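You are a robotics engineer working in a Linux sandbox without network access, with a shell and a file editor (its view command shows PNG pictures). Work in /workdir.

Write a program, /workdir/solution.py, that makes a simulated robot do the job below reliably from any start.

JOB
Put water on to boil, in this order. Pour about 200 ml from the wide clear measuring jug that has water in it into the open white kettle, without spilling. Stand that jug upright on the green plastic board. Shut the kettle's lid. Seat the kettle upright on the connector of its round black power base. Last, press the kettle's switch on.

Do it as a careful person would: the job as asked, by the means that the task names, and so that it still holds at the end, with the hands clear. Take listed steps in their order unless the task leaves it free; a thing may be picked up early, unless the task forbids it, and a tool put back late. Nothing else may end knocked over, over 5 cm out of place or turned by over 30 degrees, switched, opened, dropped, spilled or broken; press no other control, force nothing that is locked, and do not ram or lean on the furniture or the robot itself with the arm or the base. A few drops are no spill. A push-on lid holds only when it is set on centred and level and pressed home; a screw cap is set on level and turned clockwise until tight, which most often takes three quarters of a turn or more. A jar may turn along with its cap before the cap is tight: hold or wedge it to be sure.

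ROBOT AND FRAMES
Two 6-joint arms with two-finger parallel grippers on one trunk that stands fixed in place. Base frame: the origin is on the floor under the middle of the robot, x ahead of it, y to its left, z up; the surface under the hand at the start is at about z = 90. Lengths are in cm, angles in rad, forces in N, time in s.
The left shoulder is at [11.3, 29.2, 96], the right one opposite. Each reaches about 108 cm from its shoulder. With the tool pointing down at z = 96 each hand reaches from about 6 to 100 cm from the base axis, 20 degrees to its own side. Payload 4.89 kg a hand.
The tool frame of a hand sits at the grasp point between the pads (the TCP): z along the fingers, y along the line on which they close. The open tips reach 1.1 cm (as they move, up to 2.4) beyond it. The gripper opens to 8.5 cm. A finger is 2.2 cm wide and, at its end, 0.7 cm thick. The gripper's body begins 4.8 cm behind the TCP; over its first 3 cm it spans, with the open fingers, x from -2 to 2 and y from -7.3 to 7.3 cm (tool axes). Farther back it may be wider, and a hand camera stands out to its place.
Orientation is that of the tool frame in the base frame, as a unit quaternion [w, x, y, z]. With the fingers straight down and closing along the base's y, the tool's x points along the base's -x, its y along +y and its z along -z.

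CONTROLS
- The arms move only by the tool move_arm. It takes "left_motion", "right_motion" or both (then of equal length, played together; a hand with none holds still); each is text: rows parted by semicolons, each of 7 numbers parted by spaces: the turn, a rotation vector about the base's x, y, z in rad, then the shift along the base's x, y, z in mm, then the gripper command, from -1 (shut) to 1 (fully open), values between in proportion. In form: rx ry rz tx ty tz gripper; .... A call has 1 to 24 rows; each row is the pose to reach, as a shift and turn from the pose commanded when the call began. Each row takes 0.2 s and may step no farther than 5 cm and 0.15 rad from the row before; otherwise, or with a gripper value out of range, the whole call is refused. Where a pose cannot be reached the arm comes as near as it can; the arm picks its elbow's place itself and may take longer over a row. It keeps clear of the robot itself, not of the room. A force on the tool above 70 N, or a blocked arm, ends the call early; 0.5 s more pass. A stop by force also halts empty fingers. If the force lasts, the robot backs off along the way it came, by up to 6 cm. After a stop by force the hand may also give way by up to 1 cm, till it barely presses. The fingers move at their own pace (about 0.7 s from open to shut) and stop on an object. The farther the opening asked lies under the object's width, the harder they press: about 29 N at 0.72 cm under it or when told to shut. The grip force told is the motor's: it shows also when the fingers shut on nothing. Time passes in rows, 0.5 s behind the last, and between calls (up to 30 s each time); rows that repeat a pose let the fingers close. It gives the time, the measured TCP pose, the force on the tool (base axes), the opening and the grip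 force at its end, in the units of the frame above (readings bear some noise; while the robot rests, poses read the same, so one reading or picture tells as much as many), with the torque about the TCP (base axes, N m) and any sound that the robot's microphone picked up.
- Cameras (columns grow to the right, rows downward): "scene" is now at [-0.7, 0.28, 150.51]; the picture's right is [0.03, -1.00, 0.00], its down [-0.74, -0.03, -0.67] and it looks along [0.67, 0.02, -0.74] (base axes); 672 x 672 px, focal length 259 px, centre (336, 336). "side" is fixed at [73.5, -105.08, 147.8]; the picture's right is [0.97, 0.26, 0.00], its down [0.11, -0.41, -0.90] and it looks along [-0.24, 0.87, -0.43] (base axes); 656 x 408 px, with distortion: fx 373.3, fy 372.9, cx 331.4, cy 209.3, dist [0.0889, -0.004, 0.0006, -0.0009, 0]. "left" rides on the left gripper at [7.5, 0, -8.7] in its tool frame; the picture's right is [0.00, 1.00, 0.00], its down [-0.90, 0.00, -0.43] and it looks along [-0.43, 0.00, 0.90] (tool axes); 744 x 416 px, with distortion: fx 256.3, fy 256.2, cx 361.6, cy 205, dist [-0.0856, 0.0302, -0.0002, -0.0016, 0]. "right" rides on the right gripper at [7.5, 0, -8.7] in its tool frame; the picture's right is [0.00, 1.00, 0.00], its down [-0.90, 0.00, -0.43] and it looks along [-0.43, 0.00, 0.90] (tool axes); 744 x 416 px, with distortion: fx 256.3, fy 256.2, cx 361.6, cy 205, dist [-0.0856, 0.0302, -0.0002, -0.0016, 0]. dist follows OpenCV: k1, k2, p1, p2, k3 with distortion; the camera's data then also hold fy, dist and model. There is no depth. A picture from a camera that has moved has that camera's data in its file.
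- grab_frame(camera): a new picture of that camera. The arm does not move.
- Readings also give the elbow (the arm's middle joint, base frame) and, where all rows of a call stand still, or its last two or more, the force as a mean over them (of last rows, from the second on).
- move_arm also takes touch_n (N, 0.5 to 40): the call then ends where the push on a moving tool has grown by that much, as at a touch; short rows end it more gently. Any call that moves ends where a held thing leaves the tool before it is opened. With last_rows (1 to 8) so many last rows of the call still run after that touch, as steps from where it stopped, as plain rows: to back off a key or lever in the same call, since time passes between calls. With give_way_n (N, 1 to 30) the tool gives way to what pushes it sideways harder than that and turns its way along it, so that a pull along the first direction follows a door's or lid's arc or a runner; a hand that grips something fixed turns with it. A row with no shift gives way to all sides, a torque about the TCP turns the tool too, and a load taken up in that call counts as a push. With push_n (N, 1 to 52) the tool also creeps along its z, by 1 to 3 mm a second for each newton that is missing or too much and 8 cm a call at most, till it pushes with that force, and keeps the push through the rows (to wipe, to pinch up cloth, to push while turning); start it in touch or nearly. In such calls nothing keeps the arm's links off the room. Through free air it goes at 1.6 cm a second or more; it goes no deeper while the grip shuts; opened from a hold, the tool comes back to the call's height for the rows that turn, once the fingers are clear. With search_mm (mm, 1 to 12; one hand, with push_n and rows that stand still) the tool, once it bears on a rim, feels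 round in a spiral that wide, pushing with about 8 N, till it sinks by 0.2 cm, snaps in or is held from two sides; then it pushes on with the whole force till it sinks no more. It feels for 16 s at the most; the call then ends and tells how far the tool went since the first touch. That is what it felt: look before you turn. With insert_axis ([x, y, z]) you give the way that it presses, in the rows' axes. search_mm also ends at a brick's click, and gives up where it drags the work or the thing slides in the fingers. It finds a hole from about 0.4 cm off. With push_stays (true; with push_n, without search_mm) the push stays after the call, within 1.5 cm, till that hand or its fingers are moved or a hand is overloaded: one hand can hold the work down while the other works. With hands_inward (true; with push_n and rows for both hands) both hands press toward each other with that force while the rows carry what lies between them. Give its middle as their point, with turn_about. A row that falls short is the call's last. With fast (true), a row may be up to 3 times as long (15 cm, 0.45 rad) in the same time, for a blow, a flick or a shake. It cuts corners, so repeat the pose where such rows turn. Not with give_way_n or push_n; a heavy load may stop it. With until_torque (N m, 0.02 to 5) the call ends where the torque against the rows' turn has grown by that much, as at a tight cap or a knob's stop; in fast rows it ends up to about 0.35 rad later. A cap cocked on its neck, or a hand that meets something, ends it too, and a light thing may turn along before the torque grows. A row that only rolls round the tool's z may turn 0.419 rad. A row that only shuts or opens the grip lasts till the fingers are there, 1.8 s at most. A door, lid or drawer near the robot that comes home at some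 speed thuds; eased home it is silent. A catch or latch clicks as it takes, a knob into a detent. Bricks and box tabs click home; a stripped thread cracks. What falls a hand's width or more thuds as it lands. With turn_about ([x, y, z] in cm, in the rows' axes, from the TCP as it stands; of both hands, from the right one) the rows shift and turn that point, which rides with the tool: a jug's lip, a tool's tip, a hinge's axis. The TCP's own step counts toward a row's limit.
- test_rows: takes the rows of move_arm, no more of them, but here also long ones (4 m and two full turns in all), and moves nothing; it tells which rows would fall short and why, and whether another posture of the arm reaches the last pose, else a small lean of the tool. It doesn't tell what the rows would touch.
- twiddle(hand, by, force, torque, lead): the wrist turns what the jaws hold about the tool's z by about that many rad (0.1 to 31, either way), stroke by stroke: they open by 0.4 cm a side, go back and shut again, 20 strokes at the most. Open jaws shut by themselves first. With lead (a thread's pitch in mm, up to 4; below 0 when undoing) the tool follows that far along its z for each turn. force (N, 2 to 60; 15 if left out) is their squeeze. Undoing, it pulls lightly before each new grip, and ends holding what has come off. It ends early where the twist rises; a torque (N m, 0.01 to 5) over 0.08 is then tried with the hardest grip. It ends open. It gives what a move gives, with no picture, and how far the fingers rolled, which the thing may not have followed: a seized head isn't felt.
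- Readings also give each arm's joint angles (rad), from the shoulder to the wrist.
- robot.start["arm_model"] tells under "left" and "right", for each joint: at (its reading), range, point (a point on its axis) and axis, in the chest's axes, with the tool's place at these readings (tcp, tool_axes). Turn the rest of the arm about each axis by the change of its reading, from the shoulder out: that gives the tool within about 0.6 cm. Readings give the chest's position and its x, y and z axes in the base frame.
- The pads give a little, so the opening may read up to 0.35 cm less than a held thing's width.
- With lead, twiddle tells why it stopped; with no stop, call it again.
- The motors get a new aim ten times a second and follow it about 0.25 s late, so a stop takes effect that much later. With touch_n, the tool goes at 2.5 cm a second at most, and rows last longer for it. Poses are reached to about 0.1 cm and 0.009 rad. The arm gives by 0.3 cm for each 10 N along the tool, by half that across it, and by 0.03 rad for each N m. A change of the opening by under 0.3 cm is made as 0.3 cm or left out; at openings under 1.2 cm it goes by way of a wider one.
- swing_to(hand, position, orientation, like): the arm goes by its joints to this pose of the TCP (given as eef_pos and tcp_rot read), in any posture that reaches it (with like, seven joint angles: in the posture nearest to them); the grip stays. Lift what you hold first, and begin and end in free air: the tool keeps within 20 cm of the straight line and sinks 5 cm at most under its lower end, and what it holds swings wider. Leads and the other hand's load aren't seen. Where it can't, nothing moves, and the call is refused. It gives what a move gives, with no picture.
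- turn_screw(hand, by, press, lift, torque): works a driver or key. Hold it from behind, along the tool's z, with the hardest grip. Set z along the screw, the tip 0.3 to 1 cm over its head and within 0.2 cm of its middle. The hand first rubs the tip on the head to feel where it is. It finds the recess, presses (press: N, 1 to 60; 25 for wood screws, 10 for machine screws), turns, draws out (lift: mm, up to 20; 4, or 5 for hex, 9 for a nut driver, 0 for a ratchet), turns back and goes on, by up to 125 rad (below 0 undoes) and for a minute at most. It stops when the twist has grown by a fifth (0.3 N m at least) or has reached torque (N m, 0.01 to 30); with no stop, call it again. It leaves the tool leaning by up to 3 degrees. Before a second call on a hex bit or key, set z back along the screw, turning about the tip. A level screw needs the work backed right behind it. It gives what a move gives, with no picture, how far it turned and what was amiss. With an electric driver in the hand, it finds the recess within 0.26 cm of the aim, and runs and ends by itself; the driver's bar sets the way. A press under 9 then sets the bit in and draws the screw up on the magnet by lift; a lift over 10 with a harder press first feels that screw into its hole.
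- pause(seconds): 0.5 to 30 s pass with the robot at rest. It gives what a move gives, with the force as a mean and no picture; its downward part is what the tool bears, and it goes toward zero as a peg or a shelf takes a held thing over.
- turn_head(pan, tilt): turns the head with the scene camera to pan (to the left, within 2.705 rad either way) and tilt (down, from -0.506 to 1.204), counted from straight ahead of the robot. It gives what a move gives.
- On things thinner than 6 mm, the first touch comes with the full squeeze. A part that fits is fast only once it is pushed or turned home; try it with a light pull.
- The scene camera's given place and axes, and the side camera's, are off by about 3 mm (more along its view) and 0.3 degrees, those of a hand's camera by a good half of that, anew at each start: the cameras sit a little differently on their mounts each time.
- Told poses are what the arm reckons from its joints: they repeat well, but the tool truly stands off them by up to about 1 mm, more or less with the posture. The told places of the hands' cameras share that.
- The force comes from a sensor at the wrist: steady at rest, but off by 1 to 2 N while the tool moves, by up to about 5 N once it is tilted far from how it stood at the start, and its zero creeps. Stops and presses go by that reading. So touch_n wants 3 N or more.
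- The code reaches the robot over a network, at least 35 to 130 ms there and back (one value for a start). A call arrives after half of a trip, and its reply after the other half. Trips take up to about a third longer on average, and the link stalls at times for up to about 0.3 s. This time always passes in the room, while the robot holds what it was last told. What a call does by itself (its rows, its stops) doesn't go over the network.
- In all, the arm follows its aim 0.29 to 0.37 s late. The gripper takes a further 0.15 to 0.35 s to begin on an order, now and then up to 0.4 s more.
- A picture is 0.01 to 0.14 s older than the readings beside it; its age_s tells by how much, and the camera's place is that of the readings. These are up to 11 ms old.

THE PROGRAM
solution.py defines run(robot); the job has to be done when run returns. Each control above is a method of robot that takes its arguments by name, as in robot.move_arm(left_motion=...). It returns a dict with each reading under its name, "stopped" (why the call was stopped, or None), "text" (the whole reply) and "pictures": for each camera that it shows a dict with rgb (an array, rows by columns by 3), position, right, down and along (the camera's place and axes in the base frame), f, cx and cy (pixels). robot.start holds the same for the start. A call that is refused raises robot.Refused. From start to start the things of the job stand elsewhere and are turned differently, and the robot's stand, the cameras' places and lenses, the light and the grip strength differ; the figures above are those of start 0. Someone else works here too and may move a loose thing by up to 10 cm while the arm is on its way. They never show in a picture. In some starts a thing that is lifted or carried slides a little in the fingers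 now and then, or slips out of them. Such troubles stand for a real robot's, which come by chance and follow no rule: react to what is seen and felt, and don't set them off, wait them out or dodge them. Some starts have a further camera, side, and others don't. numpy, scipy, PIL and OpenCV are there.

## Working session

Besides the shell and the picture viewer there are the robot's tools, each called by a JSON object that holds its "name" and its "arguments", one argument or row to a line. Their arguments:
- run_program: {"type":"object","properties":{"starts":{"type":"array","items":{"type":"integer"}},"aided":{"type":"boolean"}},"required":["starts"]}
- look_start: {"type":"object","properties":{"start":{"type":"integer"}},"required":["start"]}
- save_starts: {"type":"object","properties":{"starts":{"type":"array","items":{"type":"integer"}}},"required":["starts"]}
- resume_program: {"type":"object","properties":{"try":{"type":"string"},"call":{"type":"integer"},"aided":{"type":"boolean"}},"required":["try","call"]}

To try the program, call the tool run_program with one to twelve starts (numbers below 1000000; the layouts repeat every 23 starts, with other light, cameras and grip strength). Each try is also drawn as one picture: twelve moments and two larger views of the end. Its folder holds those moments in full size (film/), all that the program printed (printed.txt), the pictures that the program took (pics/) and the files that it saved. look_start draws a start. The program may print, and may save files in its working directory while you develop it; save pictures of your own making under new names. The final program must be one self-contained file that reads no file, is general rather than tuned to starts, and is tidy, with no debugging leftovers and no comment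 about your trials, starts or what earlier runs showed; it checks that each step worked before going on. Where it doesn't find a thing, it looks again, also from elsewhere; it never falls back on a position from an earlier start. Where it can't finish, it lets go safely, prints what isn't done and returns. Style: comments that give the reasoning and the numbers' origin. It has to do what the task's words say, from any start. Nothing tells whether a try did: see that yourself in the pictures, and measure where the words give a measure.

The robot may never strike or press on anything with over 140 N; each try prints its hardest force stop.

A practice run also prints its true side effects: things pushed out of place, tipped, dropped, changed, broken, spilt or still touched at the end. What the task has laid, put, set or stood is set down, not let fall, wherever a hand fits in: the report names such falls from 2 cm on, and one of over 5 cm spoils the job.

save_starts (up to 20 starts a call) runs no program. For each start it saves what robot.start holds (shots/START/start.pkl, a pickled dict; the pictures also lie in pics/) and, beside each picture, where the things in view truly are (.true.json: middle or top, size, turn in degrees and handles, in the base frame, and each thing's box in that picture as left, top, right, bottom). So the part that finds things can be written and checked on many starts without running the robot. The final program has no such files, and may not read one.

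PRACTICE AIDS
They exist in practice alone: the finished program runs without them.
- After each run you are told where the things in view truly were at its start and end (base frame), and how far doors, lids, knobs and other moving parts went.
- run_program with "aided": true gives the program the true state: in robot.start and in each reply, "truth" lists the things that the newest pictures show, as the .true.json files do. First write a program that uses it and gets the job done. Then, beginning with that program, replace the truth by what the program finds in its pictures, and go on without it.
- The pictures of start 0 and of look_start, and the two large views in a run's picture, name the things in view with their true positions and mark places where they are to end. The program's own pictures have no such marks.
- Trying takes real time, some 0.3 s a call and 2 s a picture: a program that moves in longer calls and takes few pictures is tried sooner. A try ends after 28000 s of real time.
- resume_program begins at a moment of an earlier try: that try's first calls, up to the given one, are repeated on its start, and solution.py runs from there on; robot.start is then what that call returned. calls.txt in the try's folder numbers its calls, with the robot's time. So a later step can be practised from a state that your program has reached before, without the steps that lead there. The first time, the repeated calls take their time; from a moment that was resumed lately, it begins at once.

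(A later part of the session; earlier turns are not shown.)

{"name": "run_program", "arguments": {
  "starts": [21,46,47,48,49,50,51,52,55,56,57,59],
  "aided": true
}}

```text
start 21: the program ran to its end; ended at 521 s after 186 calls; force stops 0; side effects: none; picture: runs/026_start21/film.png
truly, at the start (base frame, cm): measuring jug middle [41.5, -1.6, 97.2], turned 43.0 degrees; kettle middle [45.4, 42.5, 99.8], turned -18.0 degrees; plastic board middle [43.6, -33.6, 90.5], turned 90.0 degrees; kettle lid middle [47.5, 41.9, 115.6], turned to 81.8 degrees (shut 0.0, open 82.0); kettle base middle [96.1, 21.4, 91.1], turned -12.0 degrees; kettle switch middle [44.7, 32.6, 92.2], turned to 0.0 degrees (shut 0.0, open 14.0)
truly, at the end (base frame, cm): measuring jug middle [43.2, -32.0, 98.3], turned 106.0 degrees; kettle middle [93.2, 20.8, 101.4], turned -170.0 degrees; plastic board middle [43.6, -33.6, 90.5], turned 90.0 degrees; kettle lid middle [95.9, 21.2, 111.5], turned to -0.0 degrees (shut 0.0, open 82.0); kettle base middle [96.1, 21.4, 91.1], turned -12.0 degrees; kettle switch middle [89.1, 29.8, 92.9], turned to 14.0 degrees (shut 0.0, open 14.0)
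truly, parts that move: kettle lid turns from 0 (shut) to 82 (open) degrees: 81.8 at the start, -0 to 82 on the way, -0 at the end; kettle switch turns from 0 (shut) to 14 (open) degrees: 0 at the start, 0 to 14 on the way, 14 at the end; dial turns from 0 (shut) to 355 (open) degrees: 0 at the start, 0 to 0 on the way, 0 at the end; top drawer slides from 0 (shut) to 420 (open) mm: 0 at the start, 0 to 0 on the way, 0 at the end; kitchen scale tare button slides from 0 (shut) to 2 (open) mm: -0 at the start, -0 to -0 on the way, -0 at the end; spray bottle trigger turns from 0 (shut) to 20 (open) degrees: -0 at the start, -0 to -0 on the way, -0 at the end; blender speed dial turns from 0 (shut) to 120 (open) degrees: 0 at the start, 0 to 0 on the way, 0 at the end
jug lower/locate 1 [ 43.7 -33.5  91.1] y106 t0.0 err [-0.03 -0.07  0.05] [ 0.   0.  -0.2] ev 35
[135] t=385.8 ===== shut_lid
[138] t=392.4   spot kettle look_closely/locate 2 [50.3 50.5 90. ] y-87 t0.0 err [-0.18  0.14  0.  ] [ 0.   0.  -0.3] ev 70
[141] t=403.3   spot kettle shut_lid/begin_poke 1 [50.3 50.2 90. ] y-87 t0.0 err [0.12 0.11 0.  ] [ 0.   0.  -0.6] ev 33
[141] t=403.3 poke left z [-0.01  0.17 -0.98] x [ 0.06 -0.98 -0.17]
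   [142] t=408.8 None ['heard: click'] [50.81, 42.75, 120.95] [-0.8, -0.7, 0.0]
[146] t=415.8 ===== seat_kettle
[149] t=421.7   spot power base seat_kettle/locate 1 [95.8 21.2 90.2] y0 t0.7 err [-0.28 -0.24] ev 21
[152] t=425.3   spot power base look_at_base/locate 1 [96.  21.3 90. ] y0 t0.8 err [-0.13 -0.07] ev 31
[156] t=441.1   spot kettle look_closely/locate 2 [50.3 50.4 90. ] y-87 t0.0 err [-0.1   0.11  0.  ] [ 0.   0.  -0.9] ev 64
[156] t=441.1 take left the kettle 73 cam -1.0
[159] t=448.8   spot kettle take/locate 1 [50.3 50.2 90. ] y-87 t0.0 err [0.11 0.11 0.  ] [ 0.   0.  -0.3] ev 37
[165] t=461.8   hold [50.3 50.4 93. ] y-87 t0.4 err [ 0.12 -0.03 -0.01] [-0.1  0.3 -0.4] grip [ 7.66 16.21] 73.6 2.4
[165] t=461.8 carry to None [95.95 21.31 94.61] -170 route 34 z 104.0
[167] t=466.1   hold [ 53.4  45.4 104.5] y-106 t0.3 err [ 0.13  0.01 -0.01] [-0.1  0.3 -0.7] grip [ 7.59 16.27] 73.9 2.4
[169] t=470.1   hold [ 63.7  28.3 104.5] y-127 t0.6 err [ 0.24  0.09 -0.03] [ 0.2 -0.5 -0.6] grip [ 7.68 16.2 ] 73.4 2.4
[171] t=473.9   hold [ 79.6  21.4 104.6] y-148 t0.7 err [ 0.1  -0.02  0.08] [-0.2  0.6  0.1] grip [ 7.59 16.2 ] 73.8 2.4
[173] t=478.9   hold [95.9 21.4 94.6] y-170 t0.1 err [ 0.16  0.08 -0.01] [ 0.1  0.1 -0.3] grip [ 7.55 16.23] 74.0 2.4
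   [175] t=486.2 stopped in row 18 (left hand): the force on the tool changed by as muc [] [88.5, 19.97, 107.76] [1.2, 0.0, -5.5]
[175] t=486.2 let go [96.1 21.3 91.6] y-170 t0.5 err [ 0.17  0.06 -0.  ] [ 0.1  0.5 -0.3] [1.2, 0.0, -5.5]
[178] t=491.6   spot kettle lower/locate 1 [96.  21.2 91.8] y-170 t0.6 err [0.29 0.1  0.15] [ 0.1 -0.6 -0.1] ev 33
[178] t=491.6 ===== press_switch
[181] t=500.1   spot kettle press_switch/begin_poke 1 [96.  21.3 91.5] y-171 t0.5 err [ 0.21 -0.03 -0.12] [-0.2  0.5 -1. ] ev 22
[181] t=500.1 poke left z [ 0.3  -0.17 -0.94] x [-0.82  0.47 -0.34]
   [183] t=511.6 stopped in row 22 (left hand): the force on the tool changed by as muc ['heard: click'] [88.82, 29.8, 95.67] [0.1, 0.2, 2.0]
The kettle is on.
[185] t=516.6 ===== withdraw
cpu 207 wall 06:12:08

start 46: the program ran to its end; ended at 313 s after 117 calls; force stops 0; side effects: none; picture: runs/026_start46/film.png
truly, at the start (base frame, cm): measuring jug middle [39.3, 2.1, 97.2], turned -85.0 degrees; kettle middle [47.4, 36.9, 99.8], turned 109.0 degrees; plastic board middle [44.0, -36.7, 90.5], turned -93.0 degrees; kettle lid middle [46.6, 38.9, 115.6], turned to 81.8 degrees (shut 0.0, open 82.0); kettle base middle [98.9, 17.9, 91.1], turned 24.0 degrees; kettle switch middle [55.7, 42.3, 92.2], turned to 0.0 degrees (shut 0.0, open 14.0)
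truly, at the end (base frame, cm): measuring jug middle [43.1, -35.2, 98.3], turned 134.0 degrees; kettle middle [96.3, 16.4, 101.7], turned -168.0 degrees; plastic board middle [44.0, -36.7, 90.5], turned -93.0 degrees; kettle lid middle [99.2, 16.4, 111.8], turned to -0.0 degrees (shut 0.0, open 82.0); kettle base middle [98.9, 17.9, 91.1], turned 24.0 degrees; kettle switch middle [91.8, 25.6, 93.7], turned to 14.0 degrees (shut 0.0, open 14.0)
truly, parts that move: kettle lid turns from 0 (shut) to 82 (open) degrees: 81.8 at the start, -0 to 81.8 on the way, -0 at the end; kettle switch turns from 0 (shut) to 14 (open) degrees: 0 at the start, 0 to 14 on the way, 14 at the end; top drawer slides from 0 (shut) to 420 (open) mm: 0 at the start, 0 to 0 on the way, 0 at the end; kitchen scale tare button slides from 0 (shut) to 2 (open) mm: -0 at the start, -0 to -0 on the way, -0 at the end; blender speed dial turns from 0 (shut) to 120 (open) degrees: 0 at the start, 0 to 0 on the way, 0 at the end; dial turns from 0 (shut) to 355 (open) degrees: 0 at the start, 0 to 0 on the way, 0 at the end; blender drive turns from 0 (shut) to 180 (open) degrees: 0 at the start, 0 to 0 on the way, 0 at the end
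 spot jug lower/locate 1 [ 44.2 -36.6  91.1] y134 t0.0 err [-0.21  0.25  0.05] [ 0.   0.  -0.8] ev 17
[67] t=184.8 ===== shut_lid
[70] t=190.1   spot kettle look_closely/locate 2 [48.6 33.7 90. ] y110 t0.0 err [-0.35 -0.01  0.  ] [ 0.   0.  -0.4] ev 63
[73] t=200.0   spot kettle shut_lid/begin_poke 1 [48.5 33.9 90. ] y110 t0.0 err [-0.07 -0.02  0.  ] [ 0.   0.  -0.2] ev 29
[73] t=200.0 poke left z [ 0.06 -0.16 -0.98] x [-0.33  0.93 -0.17]
   [74] t=205.2 None ['heard: click'] [45.99, 41.04, 120.93] [-0.3, 0.7, -0.3]
[78] t=212.4 ===== seat_kettle
[81] t=218.1   spot power base seat_kettle/locate 1 [98.8 17.8 90.1] y-0 t0.8 err [-0.08 -0.1 ] ev 16
[84] t=221.9   spot power base look_at_base/locate 1 [98.8 17.8 90.1] y0 t0.9 err [-0.1  -0.12] ev 27
[87] t=233.7   spot kettle look_closely/locate 2 [48.4 33.6 90. ] y109 t0.0 err [-0.36  0.16  0.  ] [ 0.   0.  -1.1] ev 69
[87] t=233.7 take left the kettle 67 cam -1.0
[90] t=243.2   spot kettle take/locate 1 [48.5 34.  90. ] y110 t0.0 err [-0.    0.01  0.  ] [ 0.   0.  -0.1] ev 21
[96] t=255.9   hold [48.6 33.9 92.8] y110 t0.2 err [ 0.01 -0.07 -0.06] [-0.   0.2  0.1] grip [ 7.86 16.29] 67.2 2.31
[96] t=255.9 carry to None [98.79 17.75 94.68] -160 route 32 z 104.0
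[98] t=259.8   hold [ 51.   31.9 104.4] y129 t1.4 err [-0.19  0.09 -0.19] [0.8 1.1 0.3] grip [ 7.76 16.55] 68.0 2.31
[100] t=263.6   hold [ 66.4  20.8 104.4] y153 t1.4 err [ 0.04  0.01 -0.01] [-0.4  0.5  0.1] grip [ 7.88 16.38] 66.7 2.31
[102] t=267.7   hold [ 85.2  17.8 104.5] y178 t0.3 err [-0.04  0.03  0.05] [-0.2  0.8  0.1] grip [ 7.9  16.34] 66.4 2.31
[104] t=271.7   hold [98.6 17.7 94.6] y-160 t0.5 err [-0.01  0.12  0.09] [0.2 0.7 0.2] grip [ 7.92 16.36] 66.1 2.31
   [106] t=278.6 stopped in row 18 (left hand): the force on the tool changed by as muc [] [91.24, 15.01, 108.12] [0.7, -2.0, -1.6]
[106] t=278.6 let go [99.  17.5 91.9] y-161 t0.9 err [ 0.54  0.08 -0.31] [ 0.4 -1.   2.7] [0.7, -2.0, -1.6]
[109] t=283.0   spot kettle lower/locate 1 [99.1 17.4 92. ] y-167 t3.0 err [ 0.15 -0.31 -0.02] [-3.  -0.3 -0.5] ev 34
[109] t=283.0 ===== press_switch
[112] t=290.6   spot kettle press_switch/begin_poke 1 [99.1 17.4 92. ] y-166 t2.9 err [ 0.09 -0.35 -0.04] [-2.9 -0.3  0.1] ev 21
[112] t=290.6 poke left z [ 0.5  -0.06 -0.87] x [-0.86  0.1  -0.5 ]
   [114] t=302.2 stopped in row 21 (left hand): the force on the tool changed by as muc ['heard: click'] [91.14, 25.58, 96.6] [0.0, 0.8, 4.0]
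The kettle is on.
[116] t=307.2 ===== withdraw
cpu 93 wall 05:50:05

start 47: the program ran to its end; ended at 324 s after 126 calls; force stops 0; side effects: none; picture: runs/026_start47/film.png
truly, at the start (base frame, cm): measuring jug middle [42.9, 1.3, 97.2], turned -33.0 degrees; kettle middle [47.7, 24.7, 99.8], turned 94.0 degrees; plastic board middle [44.3, -34.1, 90.5], turned -91.0 degrees; kettle lid middle [47.5, 26.9, 115.6], turned to 81.8 degrees (shut 0.0, open 82.0); kettle base middle [97.3, 11.8, 91.1], turned -172.0 degrees; kettle switch middle [57.2, 27.8, 92.2], turned to 0.0 degrees (shut 0.0, open 14.0)
truly, at the end (base frame, cm): measuring jug middle [45.0, -33.1, 98.3], turned 44.0 degrees; kettle middle [94.5, 11.8, 101.4], turned -180.0 degrees; plastic board middle [44.3, -34.1, 90.5], turned -91.0 degrees; kettle lid middle [97.3, 11.7, 111.5], turned to -0.0 degrees (shut 0.0, open 82.0); kettle base middle [97.3, 11.8, 91.1], turned -172.0 degrees; kettle switch middle [92.1, 21.3, 92.9], turned to 14.0 degrees (shut 0.0, open 14.0)
truly, parts that move: kettle lid turns from 0 (shut) to 82 (open) degrees: 81.8 at the start, -0 to 81.8 on the way, -0 at the end; kettle switch turns from 0 (shut) to 14 (open) degrees: 0 at the start, 0 to 14 on the way, 14 at the end; top drawer slides from 0 (shut) to 420 (open) mm: 0 at the start, 0 to 0 on the way, 0 at the end; dial turns from 0 (shut) to 355 (open) degrees: 0 at the start, 0 to 0 on the way, 0 at the end; second drawer slides from 0 (shut) to 420 (open) mm: 0 at the start, 0 to 0 on the way, 0 at the end; blender speed dial turns from 0 (shut) to 120 (open) degrees: 0 at the start, 0 to 0 on the way, 0 at the end; blender drive turns from 0 (shut) to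 180 (open) degrees: 0 at the start, 0 to 0 on the way, 0 at the end
rd: click'] [47.47, 29.01, 120.99] [0.4, 0.3, 0.3]
[83] t=207.4 ===== seat_kettle
[86] t=213.0   spot power base seat_kettle/locate 1 [97.3 11.7 90. ] y-0 t1.4 err [-0.01 -0.09] ev 21
[89] t=216.2   spot power base look_at_base/locate 1 [97.2 11.7 90.1] y-0 t1.1 err [-0.1  -0.08] ev 31
   [90] t=224.5 stopped in row 6 (left hand): the arm was blocked; the commanded pose  [] [86.09, 7.62, 118.55] [-0.1, 0.1, 0.0]
Going on from a new look: the left arm has no free way.
   [91] t=234.0 stopped in row 4 (left hand): the arm was blocked (forearm on somethin [] [84.5, 9.05, 118.97] [0.1, 0.0, -0.2]
Going on from a new look: the left arm has no free way.
[94] t=244.3   spot kettle look_closely/locate 2 [47.9 22.  90. ] y95 t0.0 err [ 0.43 -0.07  0.  ] [0.  0.  1.4] ev 38
[94] t=244.3 take left the kettle 73 cam -1.0
[97] t=252.7   spot kettle take/locate 1 [47.8 21.9 90. ] y94 t0.0 err [0.32 0.09 0.  ] [0.  0.  0.3] ev 31
[103] t=263.5   hold [47.7 22.1 93.2] y94 t0.2 err [0.41 0.01 0.21] [ 0.  -0.2  0.1] grip [ 7.56 15.9 ] 72.8 2.37
[103] t=263.5 carry to None [97.17 11.72 94.69] 180 route 30 z 104.0
[105] t=266.9   hold [ 50.7  20.4 104.5] y113 t0.8 err [0.28 0.19 0.25] [ 0.7  0.4 -0.4] grip [ 7.5  15.99] 73.2 2.37
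[107] t=270.5   hold [ 66.3  13.1 104.5] y135 t0.4 err [ 0.2  -0.06  0.36] [-0.4  0.8 -0. ] grip [ 7.42 15.93] 73.4 2.37
[109] t=274.4   hold [ 83.4  11.7 104.4] y158 t0.1 err [0.27 0.04 0.22] [-0.   0.5 -0.3] grip [ 7.46 15.99] 73.3 2.37
[111] t=278.8   hold [97.1 11.6 94.7] y180 t0.1 err [0.06 0.1  0.28] [ 0.1  1.3 -0.3] grip [ 7.45 15.99] 73.3 2.37
   [113] t=285.2 stopped in row 17 (left hand): the force on the tool changed by as muc [] [89.81, 11.87, 107.74] [1.5, -0.5, -7.3]
[113] t=285.2 let go [97.5 11.7 91.8] y-180 t0.7 err [0.15 0.09 0.24] [ 0.2  0.7 -0.4] [1.5, -0.5, -7.3]
[116] t=290.2   spot kettle lower/locate 1 [97.2 11.7 92.1] y-180 t0.7 err [0.36 0.16 0.5 ] [ 0.2 -0.7 -0.5] ev 30
[116] t=290.2 ===== press_switch
   [118] t=295.7 stopped in row 4 (left hand): the arm was blocked; the commanded pose  [] [85.22, 11.65, 117.13] [0.2, 0.0, -0.5]
Going on from a new look: the left arm has no free way.
[121] t=301.6   spot kettle press_switch/begin_poke 1 [97.3 12.1 91.8] y-179 t0.6 err [ 0.25 -0.24  0.17] [-0.6 -0.1 -0. ] ev 20
[121] t=301.6 poke left z [ 0.26 -0.22 -0.94] x [-0.72  0.6  -0.34]
   [123] t=313.8 None ['heard: click'] [91.68, 21.35, 95.69] [0.0, -0.4, 8.0]
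The kettle is on.
[125] t=318.6 ===== withdraw
cpu 111 wall 05:53:53

start 48: the program ran to its end; ended at 423 s after 146 calls; force stops 0; side effects: none; picture: runs/026_start48/film.png
truly, at the start (base frame, cm): measuring jug middle [39.9, 8.7, 97.2], turned -150.0 degrees; kettle middle [44.3, 38.0, 99.8], turned -97.0 degrees; plastic board middle [43.8, -36.0, 90.5], turned -90.0 degrees; kettle lid middle [44.1, 35.8, 115.6], turned to 81.8 degrees (shut 0.0, open 82.0); kettle base middle [93.6, 4.2, 91.1], turned 86.0 degrees; kettle switch middle [34.4, 36.9, 92.2], turned to 0.0 degrees (shut 0.0, open 14.0)
truly, at the end (base frame, cm): measuring jug middle [43.8, -34.2, 98.3], turned 106.0 degrees; kettle middle [90.8, 3.7, 101.4], turned -170.0 degrees; plastic board middle [43.8, -36.0, 90.5], turned -90.0 degrees; kettle lid middle [93.5, 4.1, 111.5], turned to -0.0 degrees (shut 0.0, open 82.0); kettle base middle [93.6, 4.2, 91.1], turned 86.0 degrees; kettle switch middle [86.9, 12.7, 92.9], turned to 13.5 degrees (shut 0.0, open 14.0)
truly, parts that move: kettle lid turns from 0 (shut) to 82 (open) degrees: 81.8 at the start, -0 to 81.8 on the way, -0 at the end; kettle switch turns from 0 (shut) to 14 (open) degrees: 0 at the start, 0 to 14 on the way, 13.5 at the end; dial turns from 0 (shut) to 355 (open) degrees: 0 at the start, 0 to 0 on the way, 0 at the end; kitchen scale tare button slides from 0 (shut) to 2 (open) mm: -0 at the start, -0 to -0 on the way, -0 at the end; blender speed dial turns from 0 (shut) to 120 (open) degrees: 0 at the start, 0 to 0 on the way, 0 at the end; blender drive turns from 0 (shut) to 180 (open) degrees: 0 at the start, 0 to 0 on the way, 0 at the end; top drawer slides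 from 0 (shut) to 420 (open) mm: 0 at the start, 0 to 0 on the way, 0 at the end; second drawer slides from 0 (shut) to 420 (open) mm: 0 at the start, 0 to 0 on the way, 0 at the end
 shut_lid
[96] t=292.1   spot kettle look_closely/locate 2 [44.7 40.9 90. ] y-97 t0.0 err [0.13 0.01 0.  ] [ 0.   0.  -0.1] ev 62
[99] t=302.0   spot kettle shut_lid/begin_poke 1 [44.7 41.  90. ] y-98 t0.0 err [0.1 0.  0. ] [ 0.   0.  -0.2] ev 33
[99] t=302.0 poke left z [ 0.02  0.17 -0.98] x [-0.13 -0.98 -0.17]
   [101] t=311.1 None ['heard: click'] [44.53, 39.77, 120.2] [0.2, -0.5, -0.7]
[104] t=314.2 ===== seat_kettle
[107] t=319.8   spot power base seat_kettle/locate 1 [94.1  4.2 89.9] y0 t1.2 err [ 0.48 -0.02] ev 19
[110] t=323.8   spot power base look_at_base/locate 1 [93.6  4.1 90.3] y0 t0.4 err [ 0.02 -0.06] ev 30
[114] t=340.3   spot kettle look_closely/locate 2 [44.7 40.9 90. ] y-97 t0.0 err [0.13 0.05 0.  ] [ 0.   0.  -0.1] ev 54
[114] t=340.3 take left the kettle 70 cam -1.0
[117] t=348.2   spot kettle take/locate 1 [44.7 41.  90. ] y-98 t0.0 err [ 0.05 -0.    0.  ] [ 0.   0.  -0.2] ev 37
[123] t=360.8   hold [44.6 41.1 92.9] y-98 t0.1 err [0.03 0.03 0.03] [-0.1  0.  -0.3] grip [ 7.77 16.23] 70.3 2.35
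[123] t=360.8 carry to None [93.61  4.14 94.89] -170 route 38 z 104.0
[125] t=364.6   hold [ 46.1  38.6 104.5] y-110 t0.5 err [-0.06 -0.07  0.11] [-0.4  0.9 -0. ] grip [ 7.77 16.26] 70.5 2.35
[127] t=368.3   hold [ 54.7  23.5 104.5] y-125 t0.6 err [-0.05  0.14  0.1 ] [ 0.6  0.9 -0.2] grip [ 7.73 16.28] 70.7 2.35
[129] t=372.1   hold [ 64.2   6.7 104.5] y-141 t0.4 err [-0.06 -0.06  0.12] [-0.2  1.   0.1] grip [ 7.71 16.29] 70.9 2.35
[131] t=375.7   hold [ 79.8   4.1 104.5] y-155 t0.4 err [-0.13  0.07  0.16] [ 0.   0.9 -0.2] grip [ 7.76 16.26] 70.8 2.35
[133] t=380.2   hold [93.7  4.1 95. ] y-170 t0.3 err [-0.27  0.04  0.26] [0.1 1.5 0.1] grip [ 7.75 16.27] 70.8 2.35
   [135] t=387.2 stopped in row 19 (left hand): the force on the tool changed by as muc [] [86.01, 2.86, 107.88] [-1.0, -0.4, -5.7]
[135] t=387.2 let go [93.9  4.1 91.7] y-170 t0.8 err [-0.12 -0.02  0.12] [0.3 0.8 0.7] [-1.0, -0.4, -5.7]
[138] t=391.9   spot kettle lower/locate 1 [93.8  4.  92.1] y-170 t0.7 err [0.08 0.17 0.46] [ 0.2 -0.7  0.1] ev 28
[138] t=391.9 ===== press_switch
[141] t=401.4   spot kettle press_switch/begin_poke 1 [94.   4.1 91.7] y-170 t0.9 err [-0.13  0.16  0.09] [-0.7  0.6  0.4] ev 16
[141] t=401.4 poke left z [ 0.22 -0.26 -0.94] x [-0.6   0.72 -0.34]
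   [143] t=413.2 stopped in row 24 (left hand): the force on the tool changed by as muc ['heard: click'] [86.64, 12.64, 95.84] [-1.2, -0.2, 2.2]
The kettle is on.
[145] t=418.1 ===== withdraw
cpu 172 wall 05:58:47

start 49: the program ran to its end; ended at 323 s after 124 calls; force stops 0; side effects: none; picture: runs/026_start49/film.png
truly, at the start (base frame, cm): measuring jug middle [49.2, 14.2, 97.2], turned -67.0 degrees; kettle middle [47.4, 53.6, 99.8], turned 67.0 degrees; plastic board middle [50.2, -29.0, 90.5], turned -90.0 degrees; kettle lid middle [48.2, 55.6, 115.6], turned to 81.8 degrees (shut 0.0, open 82.0); kettle base middle [98.6, 11.1, 91.1], turned 163.0 degrees; kettle switch middle [57.3, 52.1, 92.2], turned to 0.0 degrees (shut 0.0, open 14.0)
truly, at the end (base frame, cm): measuring jug middle [51.2, -28.2, 98.3], turned 46.0 degrees; kettle middle [94.9, 11.7, 101.7], turned 179.0 degrees; plastic board middle [50.2, -29.0, 90.5], turned -90.0 degrees; kettle lid middle [96.8, 11.7, 112.0], turned to -0.0 degrees (shut 0.0, open 82.0); kettle base middle [98.6, 11.1, 91.1], turned 164.0 degrees; kettle switch middle [93.4, 21.1, 92.9], turned to 14.0 degrees (shut 0.0, open 14.0)
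truly, parts that move: kettle lid turns from 0 (shut) to 82 (open) degrees: 81.8 at the start, -0 to 81.8 on the way, -0 at the end; kettle switch turns from 0 (shut) to 14 (open) degrees: 0 at the start, 0 to 14 on the way, 14 at the end; dial turns from 0 (shut) to 355 (open) degrees: 0 at the start, 0 to 0 on the way, 0 at the end; top drawer slides from 0 (shut) to 420 (open) mm: 0 at the start, 0 to 0 on the way, 0 at the end; blender speed dial turns from 0 (shut) to 120 (open) degrees: 0 at the start, 0 to 0 on the way, 0 at the end; second drawer slides from 0 (shut) to 420 (open) mm: 0 at the start, 0 to 0 on the way, 0 at the end; kitchen scale tare button slides from 0 (shut) to 2 (open) mm: -0 at the start, -0 to -0 on the way, -0 at the end
spot kettle shut_lid/begin_poke 1 [46.  50.5 90. ] y67 t0.0 err [-0.33  0.04  0.  ] [0.  0.  0.2] ev 15
[75] t=192.6 poke left z [-0.07 -0.16 -0.98] x [-0.39 -0.9   0.17]
   [77] t=201.7 None ['heard: click'] [46.76, 51.88, 120.21] [-0.1, 1.1, -0.2]
[80] t=204.8 ===== seat_kettle
[83] t=211.3   spot power base seat_kettle/locate 1 [98.4 11.1 90.1] y-0 t1.5 err [-0.22  0.01] ev 22
[86] t=214.7   spot power base look_at_base/locate 1 [98.2 11.2 90.4] y0 t0.8 err [-0.39  0.08] ev 29
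[90] t=232.7   spot kettle look_closely/locate 2 [46.1 50.6 90. ] y69 t0.0 err [-0.2   0.01  0.  ] [0.  0.  1.5] ev 46
[90] t=232.7 take left the kettle 70 cam -1.0
[93] t=241.4   spot kettle take/locate 1 [46.1 51.1 90. ] y67 t0.0 err [0.26 0.21 0.  ] [ 0.   0.  -0.4] ev 31
[99] t=253.0   hold [45.9 51.1 93.3] y68 t0.7 err [0.29 0.22 0.13] [ 0.6 -0.2  0.4] grip [ 7.66 15.93] 70.2 2.42
[99] t=253.0 carry to None [98.2  11.16 95.03] 180 route 39 z 104.0
[101] t=256.7   hold [ 47.7  48.  104.6] y86 t0.2 err [0.32 0.25 0.17] [ 0.1  0.1 -0. ] grip [ 7.67 15.9 ] 70.1 2.42
[103] t=260.9   hold [ 58.1  31.2 104.5] y112 t1.2 err [0.49 0.09 0.25] [-0.1 -1.2  0.2] grip [ 7.79 15.67] 69.1 2.42
[105] t=264.6   hold [ 67.1  16.2 104.5] y133 t1.3 err [0.39 0.08 0.32] [-0.1  0.  -0.1] grip [ 7.5  15.76] 70.2 2.42
[107] t=268.7   hold [ 83.2  11.4 103.8] y158 t3.6 err [0.32 0.11 0.16] [0.8 0.2 0.3] grip [ 7.61 16.03] 66.8 2.46
[109] t=272.9   hold [97.4 11.4 94.7] y-180 t2.9 err [ 0.29 -0.03  0.24] [-0.1  0.7 -0.2] grip [ 7.69 15.99] 63.7 2.5
Going on from a new look: the kettle has slid in the fingers.
[109] t=272.9 carry to None [98.2  11.16 95.03] -180 route 4 z 95.0
[111] t=280.9   hold [98.2 11.1 95.1] y-180 t0.3 err [0.21 0.04 0.3 ] [-0.1  1.5 -0.6] grip [ 7.59 16.04] 64.2 2.5
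   [113] t=286.9 stopped in row 14 (left hand): the force on the tool changed by as muc [] [90.56, 11.2, 108.48] [-1.3, 0.1, -6.0]
[113] t=286.9 let go [98.4 11.2 92.6] y-180 t0.9 err [0.5  0.08 0.14] [ 0.1  0.3 -0.5] [-1.3, 0.1, -6.0]
[116] t=292.1   spot kettle lower/locate 1 [98.3 11.4 92.5] y179 t3.6 err [0.48 0.25 0.39] [ 1.2 -1.4  0.6] ev 27
[116] t=292.1 ===== press_switch
[119] t=300.6   spot kettle press_switch/begin_poke 1 [98.5 11.8 92.6] y-180 t4.9 err [ 0.26 -0.16  0.44] [ 1.  -0.1  1.3] ev 18
[119] t=300.6 poke left z [ 0.17 -0.3  -0.94] x [-0.46  0.82 -0.34]
   [121] t=312.7 None ['heard: click'] [92.75, 21.21, 95.33] [-0.8, 0.4, 5.5]
The kettle is on.
[123] t=317.9 ===== withdraw
cpu 102 wall 05:54:44

start 50: the program ran to its end; ended at 332 s after 124 calls; force stops 0; side effects: none; picture: runs/026_start50/film.png
truly, at the start (base frame, cm): measuring jug middle [49.9, -11.6, 97.2], turned 174.0 degrees; kettle middle [49.4, 23.2, 99.8], turned 100.0 degrees; plastic board middle [53.8, -41.0, 90.5], turned -90.0 degrees; kettle lid middle [49.0, 25.3, 115.6], turned to 81.8 degrees (shut 0.0, open 82.0); kettle base middle [98.0, 3.8, 91.1], turned -90.0 degrees; kettle switch middle [58.5, 27.2, 92.2], turned to 0.0 degrees (shut 0.0, open 14.0)
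truly, at the end (base frame, cm): measuring jug middle [52.2, -36.4, 98.3], turned 149.0 degrees; kettle middle [95.2, 3.8, 101.4], turned -180.0 degrees; plastic board middle [53.8, -41.0, 90.5], turned -90.0 degrees; kettle lid middle [98.0, 3.7, 111.5], turned to -0.0 degrees (shut 0.0, open 82.0); kettle base middle [98.0, 3.8, 91.1], turned -90.0 degrees; kettle switch middle [92.9, 13.4, 92.9], turned to 14.0 degrees (shut 0.0, open 14.0)
truly, parts that move: kettle lid turns from 0 (shut) to 82 (open) degrees: 81.8 at the start, -0 to 81.8 on the way, -0 at the end; kettle switch turns from 0 (shut) to 14 (open) degrees: 0 at the start, 0 to 14 on the way, 14 at the end; top drawer slides from 0 (shut) to 420 (open) mm: 0 at the start, 0 to 0 on the way, 0 at the end; dial turns from 0 (shut) to 355 (open) degrees: 0 at the start, 0 to 0 on the way, 0 at the end; blender speed dial turns from 0 (shut) to 120 (open) degrees: 0 at the start, 0 to 0 on the way, 0 at the end; kitchen scale tare button slides from 0 (shut) to 2 (open) mm: -0 at the start, -0 to -0 on the way, -0 at the end
0.9]
[72] t=193.0   spot jug lower/locate 1 [ 53.9 -37.4  91.1] y149 t0.0 err [-0.39 -0.01  0.05] [0.  0.  0.6] ev 22
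[72] t=193.0 ===== shut_lid
[75] t=198.0   spot kettle look_closely/locate 2 [50.3 20.1 90. ] y102 t0.0 err [-0.15 -0.34  0.  ] [0.  0.  1.7] ev 33
[78] t=208.2   spot kettle shut_lid/begin_poke 1 [50.2 20.4 90. ] y100 t0.0 err [ 0.21 -0.29  0.  ] [0. 0. 0.] ev 32
[78] t=208.2 poke left z [ 0.03 -0.17 -0.98] x [-0.2   0.96 -0.17]
   [79] t=213.2 None ['heard: click'] [48.8, 27.71, 120.98] [-0.8, 0.5, 0.2]
[83] t=220.3 ===== seat_kettle
[86] t=226.8   spot power base seat_kettle/locate 1 [98.5  3.8 89.9] y-0 t3.0 err [ 0.54 -0.04] ev 35
[90] t=235.8   spot power base look_at_base/locate 1 [98.2  4.1 89.8] y-0 t1.6 err [0.17 0.3 ] ev 32
[93] t=248.4   spot kettle look_closely/locate 2 [49.5 20.3 90. ] y99 t0.0 err [0.24 0.41 0.  ] [ 0.   0.  -1.1] ev 47
[93] t=248.4 take left the kettle 67 cam -1.0
[97] t=260.7   spot kettle take/locate 1 [50.2 20.4 90. ] y100 t0.0 err [ 0.2  -0.29  0.  ] [ 0.   0.  -0.2] ev 33
[103] t=273.2   hold [50.6 20.4 92.8] y99 t0.2 err [ 0.22 -0.32 -0.2 ] [-0.2 -0.1 -0.3] grip [ 7.91 16.32] 66.5 2.35
[103] t=273.2 carry to None [98.12  4.09 94.41] 180 route 31 z 104.0
[105] t=276.9   hold [ 52.9  18.5 104.5] y117 t0.1 err [ 0.21 -0.35 -0.22] [ 0.  -0.1  0. ] grip [ 7.91 16.32] 66.6 2.35
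[107] t=281.3   hold [ 68.1   5.7 104.5] y140 t0.7 err [ 0.   -0.32 -0.14] [0.1 0.7 0.2] grip [ 7.87 16.4 ] 66.9 2.35
[109] t=285.2   hold [ 84.5   4.  104.5] y160 t0.2 err [-0.1  -0.26 -0.08] [ 0.2  1.  -0.2] grip [ 7.86 16.42] 66.8 2.35
[111] t=289.2   hold [98.   4.2 94.3] y-180 t0.5 err [-0.04 -0.39 -0.15] [-0.4  0.9  0. ] grip [ 7.83 16.51] 67.1 2.35
   [113] t=296.5 stopped in row 19 (left hand): the force on the tool changed by as muc [] [90.36, 3.8, 107.78] [0.9, 0.0, -5.9]
[113] t=296.5 let go [98.4  4.1 91.4] y180 t0.8 err [-0.01 -0.26 -0.22] [ 0.   0.8 -0.1] [0.9, 0.0, -5.9]
[116] t=300.9   spot kettle lower/locate 1 [98.2  4.  91.7] y180 t0.9 err [ 0.06 -0.2   0.13] [ 0.  -0.9 -0.2] ev 32
[116] t=300.9 ===== press_switch
[119] t=309.4   spot kettle press_switch/begin_poke 1 [98.7  4.2 91.6] y-179 t0.2 err [-0.39 -0.38 -0.01] [-0.2 -0.1  1.1] ev 13
[119] t=309.4 poke left z [ 0.26 -0.22 -0.94] x [-0.05  0.97 -0.24]
   [121] t=321.4 stopped in row 24 (left hand): the force on the tool changed by as muc ['heard: click'] [92.63, 13.46, 95.68] [-0.7, 0.2, 2.2]
The kettle is on.
[123] t=326.3 ===== withdraw
cpu 97 wall 05:54:05

start 51: the program ran to its end; ended at 465 s after 161 calls; force stops 1, the hardest at 75 N; side effects: none; picture: runs/026_start51/film.png
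truly, at the start (base frame, cm): measuring jug middle [41.0, -15.0, 97.2], turned 171.0 degrees; kettle middle [46.5, 23.5, 99.8], turned -37.0 degrees; plastic board middle [46.1, -46.1, 90.5], turned -92.0 degrees; kettle lid middle [48.3, 22.2, 115.6], turned to 82.0 degrees (shut 0.0, open 82.0); kettle base middle [98.9, 15.8, 91.1], turned 173.0 degrees; kettle switch middle [42.7, 14.3, 92.2], turned to 0.0 degrees (shut 0.0, open 14.0); used side plate middle [73.0, -32.0, 91.0], turned -90.0 degrees; porridge bowl middle [70.5, -11.5, 93.4], turned -90.0 degrees
truly, at the end (base frame, cm): measuring jug middle [46.2, -44.7, 98.3], turned 75.0 degrees; kettle middle [96.1, 14.9, 101.4], turned -160.0 degrees; plastic board middle [46.1, -46.1, 90.5], turned -92.0 degrees; kettle lid middle [98.7, 15.8, 111.5], turned to -0.0 degrees (shut 0.0, open 82.0); kettle base middle [98.9, 15.8, 91.1], turned 173.0 degrees; kettle switch middle [90.6, 23.1, 92.9], turned to 14.0 degrees (shut 0.0, open 14.0)
truly, parts that move: kettle lid turns from 0 (shut) to 82 (open) degrees: 82 at the start, -0 to 82 on the way, -0 at the end; kettle switch turns from 0 (shut) to 14 (open) degrees: 0 at the start, 0 to 14 on the way, 14 at the end; top drawer slides from 0 (shut) to 420 (open) mm: 0 at the start, 0 to 0 on the way, 0 at the end; kitchen scale tare button slides from 0 (shut) to 2 (open) mm: -0 at the start, -0 to -0 on the way, -0 at the end; blender speed dial turns from 0 (shut) to 120 (open) degrees: 0 at the start, 0 to 0 on the way, 0 at the end; dial turns from 0 (shut) to 355 (open) degrees: 0 at the start, 0 to 0 on the way, 0 at the end; blender drive turns from 0 (shut) to 180 (open) degrees: 0 at the start, 0 to 0 on the way, 0 at the end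; second drawer slides from 0 (shut) to 420 (open) mm: 0 at the start, 0 to 0 on the way, 0 at the end
] t=313.6 ===== shut_lid
[109] t=319.6   spot kettle look_closely/locate 2 [43.9 25.3 90. ] y-36 t0.0 err [-0.1  -0.12  0.  ] [0.  0.  0.6] ev 52
[112] t=329.4   spot kettle shut_lid/begin_poke 1 NONE
[112] t=329.4 poke left z [-0.14  0.1  -0.98] x [-0.8   0.58  0.17]
   [113] t=334.6 None ['heard: click'] [50.14, 20.86, 120.98] [0.0, -0.2, 0.0]
[117] t=341.6 ===== seat_kettle
[120] t=347.2   spot power base seat_kettle/locate 1 NONE
[120] t=347.2 NO VIEW right ['seat_kettle', 'locate']
[120] t=347.2 NO VIEW left ['seat_kettle', 'locate']
[123] t=359.5   spot power base seat_kettle/locate 1 [99.1 16.4 90.2] y-0 t2.1 err [0.24 0.56] ev 16
[128] t=374.3   spot power base look_at_base/locate 1 [98.9 15.9 90.1] y0 t0.5 err [-0.04  0.14] ev 26
[131] t=385.1   spot kettle look_closely/locate 2 [43.9 25.3 90. ] y-37 t0.0 err [-0.06 -0.17  0.  ] [ 0.  0. -0.] ev 51
[131] t=385.1 take left the kettle 63 cam -1.0
[134] t=394.4   spot kettle take/locate 1 [44.2 25.1 90. ] y-37 t0.0 err [ 0.25 -0.08  0.  ] [0.  0.  0.1] ev 39
[140] t=406.5   hold [44.  25.1 93.1] y-37 t0.7 err [ 0.06 -0.11 -0.  ] [-0.5  0.4 -0. ] grip [ 7.91 16.15] 63.4 2.46
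[140] t=406.5 carry to None [98.86 15.93 94.66] -160 route 32 z 104.0
[142] t=410.2   hold [ 47.1  23.9 104.4] y-62 t0.4 err [ 0.22 -0.09  0.01] [-0.4  0.1  0.2] grip [ 7.89 16.14] 63.5 2.46
[144] t=414.0   hold [ 65.8  17.7 104.5] y-96 t0.3 err [ 0.12 -0.09 -0.04] [-0.1  0.4  0.5] grip [ 7.93 16.15] 63.5 2.46
[146] t=418.0   hold [ 85.2  16.1 104.5] y-130 t0.6 err [ 0.05  0.11 -0.08] [ 0.5  0.5 -0.2] grip [ 7.97 16.2 ] 63.6 2.46
[148] t=422.8   hold [98.7 16.  94.6] y-160 t0.4 err [ 0.07 -0.06 -0.07] [-0.2  0.2  0.1] grip [ 8.   16.19] 63.6 2.46
   [150] t=429.8 stopped in row 19 (left hand): the force on the tool changed by as muc [] [91.3, 13.13, 107.68] [0.7, -0.4, -5.7]
[150] t=429.8 let go [99.  16.  91.6] y-160 t0.7 err [-0.07  0.   -0.02] [-0.1  0.7 -0.1] [0.7, -0.4, -5.7]
[153] t=434.5   spot kettle lower/locate 1 [98.9 16.1 91.6] y-160 t0.3 err [ 0.11 -0.17  0.04] [-0.3 -0.   0.1] ev 40
[153] t=434.5 ===== press_switch
[156] t=443.0   spot kettle press_switch/begin_poke 1 [98.9 16.  91.5] y-158 t0.4 err [ 0.08 -0.08 -0.09] [ 0.1 -0.4  2. ] ev 17
[156] t=443.0 poke left z [ 0.5   0.   -0.87] x [-0.61 -0.71 -0.35]
   [158] t=454.8 stopped in row 23 (left hand): the force on the tool changed by as muc ['heard: click'] [89.96, 23.59, 95.66] [0.5, 0.7, 3.0]
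The kettle is on.
[160] t=459.7 ===== withdraw
cpu 174 wall 05:59:52

start 52: the program ran to its end; ended at 325 s after 122 calls; force stops 0; side effects: none; picture: runs/026_start52/film.png
truly, at the start (base frame, cm): measuring jug middle [43.8, 12.5, 97.2], turned -18.0 degrees; kettle middle [46.4, 41.4, 99.8], turned 179.0 degrees; plastic board middle [44.4, -29.9, 90.5], turned -91.0 degrees; kettle lid middle [44.2, 41.4, 115.6], turned to 81.8 degrees (shut 0.0, open 82.0); kettle base middle [92.8, 11.2, 91.1], turned -76.0 degrees; kettle switch middle [44.1, 51.1, 92.2], turned to 0.0 degrees (shut 0.0, open 14.0)
truly, at the end (base frame, cm): measuring jug middle [45.3, -28.6, 98.3], turned 45.0 degrees; kettle middle [89.8, 11.2, 101.4], turned -180.0 degrees; plastic board middle [44.4, -29.9, 90.5], turned -91.0 degrees; kettle lid middle [92.6, 11.1, 111.5], turned to -0.0 degrees (shut 0.0, open 82.0); kettle base middle [92.8, 11.2, 91.1], turned -76.0 degrees; kettle switch middle [87.4, 20.7, 92.9], turned to 14.0 degrees (shut 0.0, open 14.0)
truly, parts that move: kettle lid turns from 0 (shut) to 82 (open) degrees: 81.8 at the start, -0 to 81.8 on the way, -0 at the end; kettle switch turns from 0 (shut) to 14 (open) degrees: 0 at the start, 0 to 14 on the way, 14 at the end; dial turns from 0 (shut) to 355 (open) degrees: 0 at the start, 0 to 0 on the way, 0 at the end; blender speed dial turns from 0 (shut) to 120 (open) degrees: 0 at the start, 0 to 0 on the way, 0 at the end; blender drive turns from 0 (shut) to 180 (open) degrees: 0 at the start, 0 to 0 on the way, 0 at the end; top drawer slides from 0 (shut) to 420 (open) mm: 0 at the start, 0 to 0 on the way, 0 at the end; second drawer slides from 0 (shut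) to 420 (open) mm: 0 at the start, 0 to 0 on the way, 0 at the end; kitchen scale tare button slides from 0 (shut) to 2 (open) mm: -0 at the start, -0 to -0 on the way, -0 at the end
103.76] [1.5, -0.5, -1.2]
[69] t=187.3 let go [ 44.2 -29.6  91.6] y45 t0.2 err [0.09 0.09 0.45] [-0.1  0.1  0.4] [1.5, -0.5, -1.2]
[72] t=191.4   spot jug lower/locate 1 [ 44.  -29.4  91.1] y43 t0.0 err [0.   0.33 0.05] [ 0.   0.  -1.2] ev 15
[72] t=191.4 ===== shut_lid
[75] t=196.9   spot kettle look_closely/locate 2 [49.7 41.5 90. ] y180 t0.0 err [-0.17 -0.2   0.  ] [0.  0.  0.8] ev 79
[78] t=207.4   spot kettle shut_lid/begin_poke 1 NONE
[78] t=207.4 poke left z [ 0.17 -0.   -0.98] x [ 0.98 -0.01  0.17]
   [79] t=212.5 None ['heard: click'] [41.93, 41.55, 120.94] [-0.7, 0.9, 0.5]
[83] t=219.6 ===== seat_kettle
[86] t=224.8   spot power base seat_kettle/locate 1 [92.7 11.5 90.1] y0 t2.5 err [-0.07  0.28] ev 23
[89] t=231.6   spot power base look_at_base/locate 1 [92.5 11.3 90.4] y0 t1.4 err [-0.28  0.09] ev 33
[92] t=245.1   spot kettle look_closely/locate 2 [49.7 41.6 90. ] y-180 t0.0 err [-0.2 -0.3  0. ] [0.  0.  1.6] ev 68
[92] t=245.1 take left the kettle 73 cam -1.0
[95] t=254.4   spot kettle take/locate 1 [49.2 41.6 90. ] y179 t0.0 err [ 0.33 -0.23  0.  ] [0.  0.  0.7] ev 17
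[101] t=265.9   hold [49.3 41.7 93.4] y179 t1.4 err [ 0.23 -0.12  0.37] [-0.3  1.3 -0.4] grip [ 7.29 15.88] 74.6 2.45
[101] t=265.9 carry to None [92.48 11.29 94.95] 180 route 34 z 104.0
[103] t=269.7   hold [ 52.   36.4 104.6] y179 t0.4 err [ 0.39 -0.23  0.38] [-0.4  0.7  0.1] grip [ 7.3  15.82] 74.4 2.45
[105] t=273.6   hold [ 60.8  18.5 104.4] y179 t0.4 err [ 0.26 -0.    0.41] [ 0.4  1.1 -0.5] grip [ 7.33 15.88] 74.4 2.45
[107] t=277.9   hold [ 76.   11.4 104.5] y-180 t0.2 err [ 0.21 -0.17  0.47] [0.1 1.1 0.1] grip [ 7.37 15.86] 74.2 2.45
[109] t=282.9   hold [92.6 11.2 95. ] y180 t0.2 err [ 0.31 -0.09  0.37] [-0.   0.7 -0.4] grip [ 7.35 15.87] 74.3 2.45
   [111] t=289.9 stopped in row 18 (left hand): the force on the tool changed by as muc [] [85.1, 11.14, 107.71] [-0.7, 0.8, -6.1]
[111] t=289.9 let go [92.7 11.3 91.9] y-180 t0.7 err [ 0.35 -0.07  0.33] [-0.   0.7 -0.4] [-0.7, 0.8, -6.1]
[114] t=295.3   spot kettle lower/locate 1 [92.4 11.3 92.3] y-180 t0.6 err [ 0.48 -0.08  0.66] [ 0.  -0.6 -0.4] ev 28
[114] t=295.3 ===== press_switch
[117] t=302.7   spot kettle press_switch/begin_poke 1 [92.7 11.6 91.9] y-179 t0.7 err [ 0.17 -0.4   0.3 ] [-0.4  0.6  0.5] ev 14
[117] t=302.7 poke left z [ 0.17 -0.3  -0.94] x [-0.47  0.81 -0.34]
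   [119] t=314.7 None ['heard: click'] [86.86, 21.03, 95.63] [-0.2, 0.2, 6.0]
The kettle is on.
[121] t=319.8 ===== withdraw
cpu 101 wall 05:53:59

start 55: the program ran to its end; ended at 399 s after 143 calls; force stops 0; side effects: none; picture: runs/026_start55/film.png
truly, at the start (base frame, cm): measuring jug middle [46.8, 1.3, 97.2], turned 164.0 degrees; kettle middle [44.2, 30.9, 99.8], turned -84.0 degrees; plastic board middle [47.5, -40.9, 90.5], turned -92.0 degrees; kettle lid middle [44.5, 28.7, 115.6], turned to 81.8 degrees (shut 0.0, open 82.0); kettle base middle [97.6, 7.5, 91.1], turned -152.0 degrees; kettle switch middle [34.8, 27.6, 92.2], turned to 0.0 degrees (shut 0.0, open 14.0); used side plate middle [73.0, -27.0, 91.0], turned -90.0 degrees; porridge bowl middle [70.5, -6.5, 93.4], turned -90.0 degrees; used mug middle [81.0, -43.5, 94.7], turned -140.0 degrees
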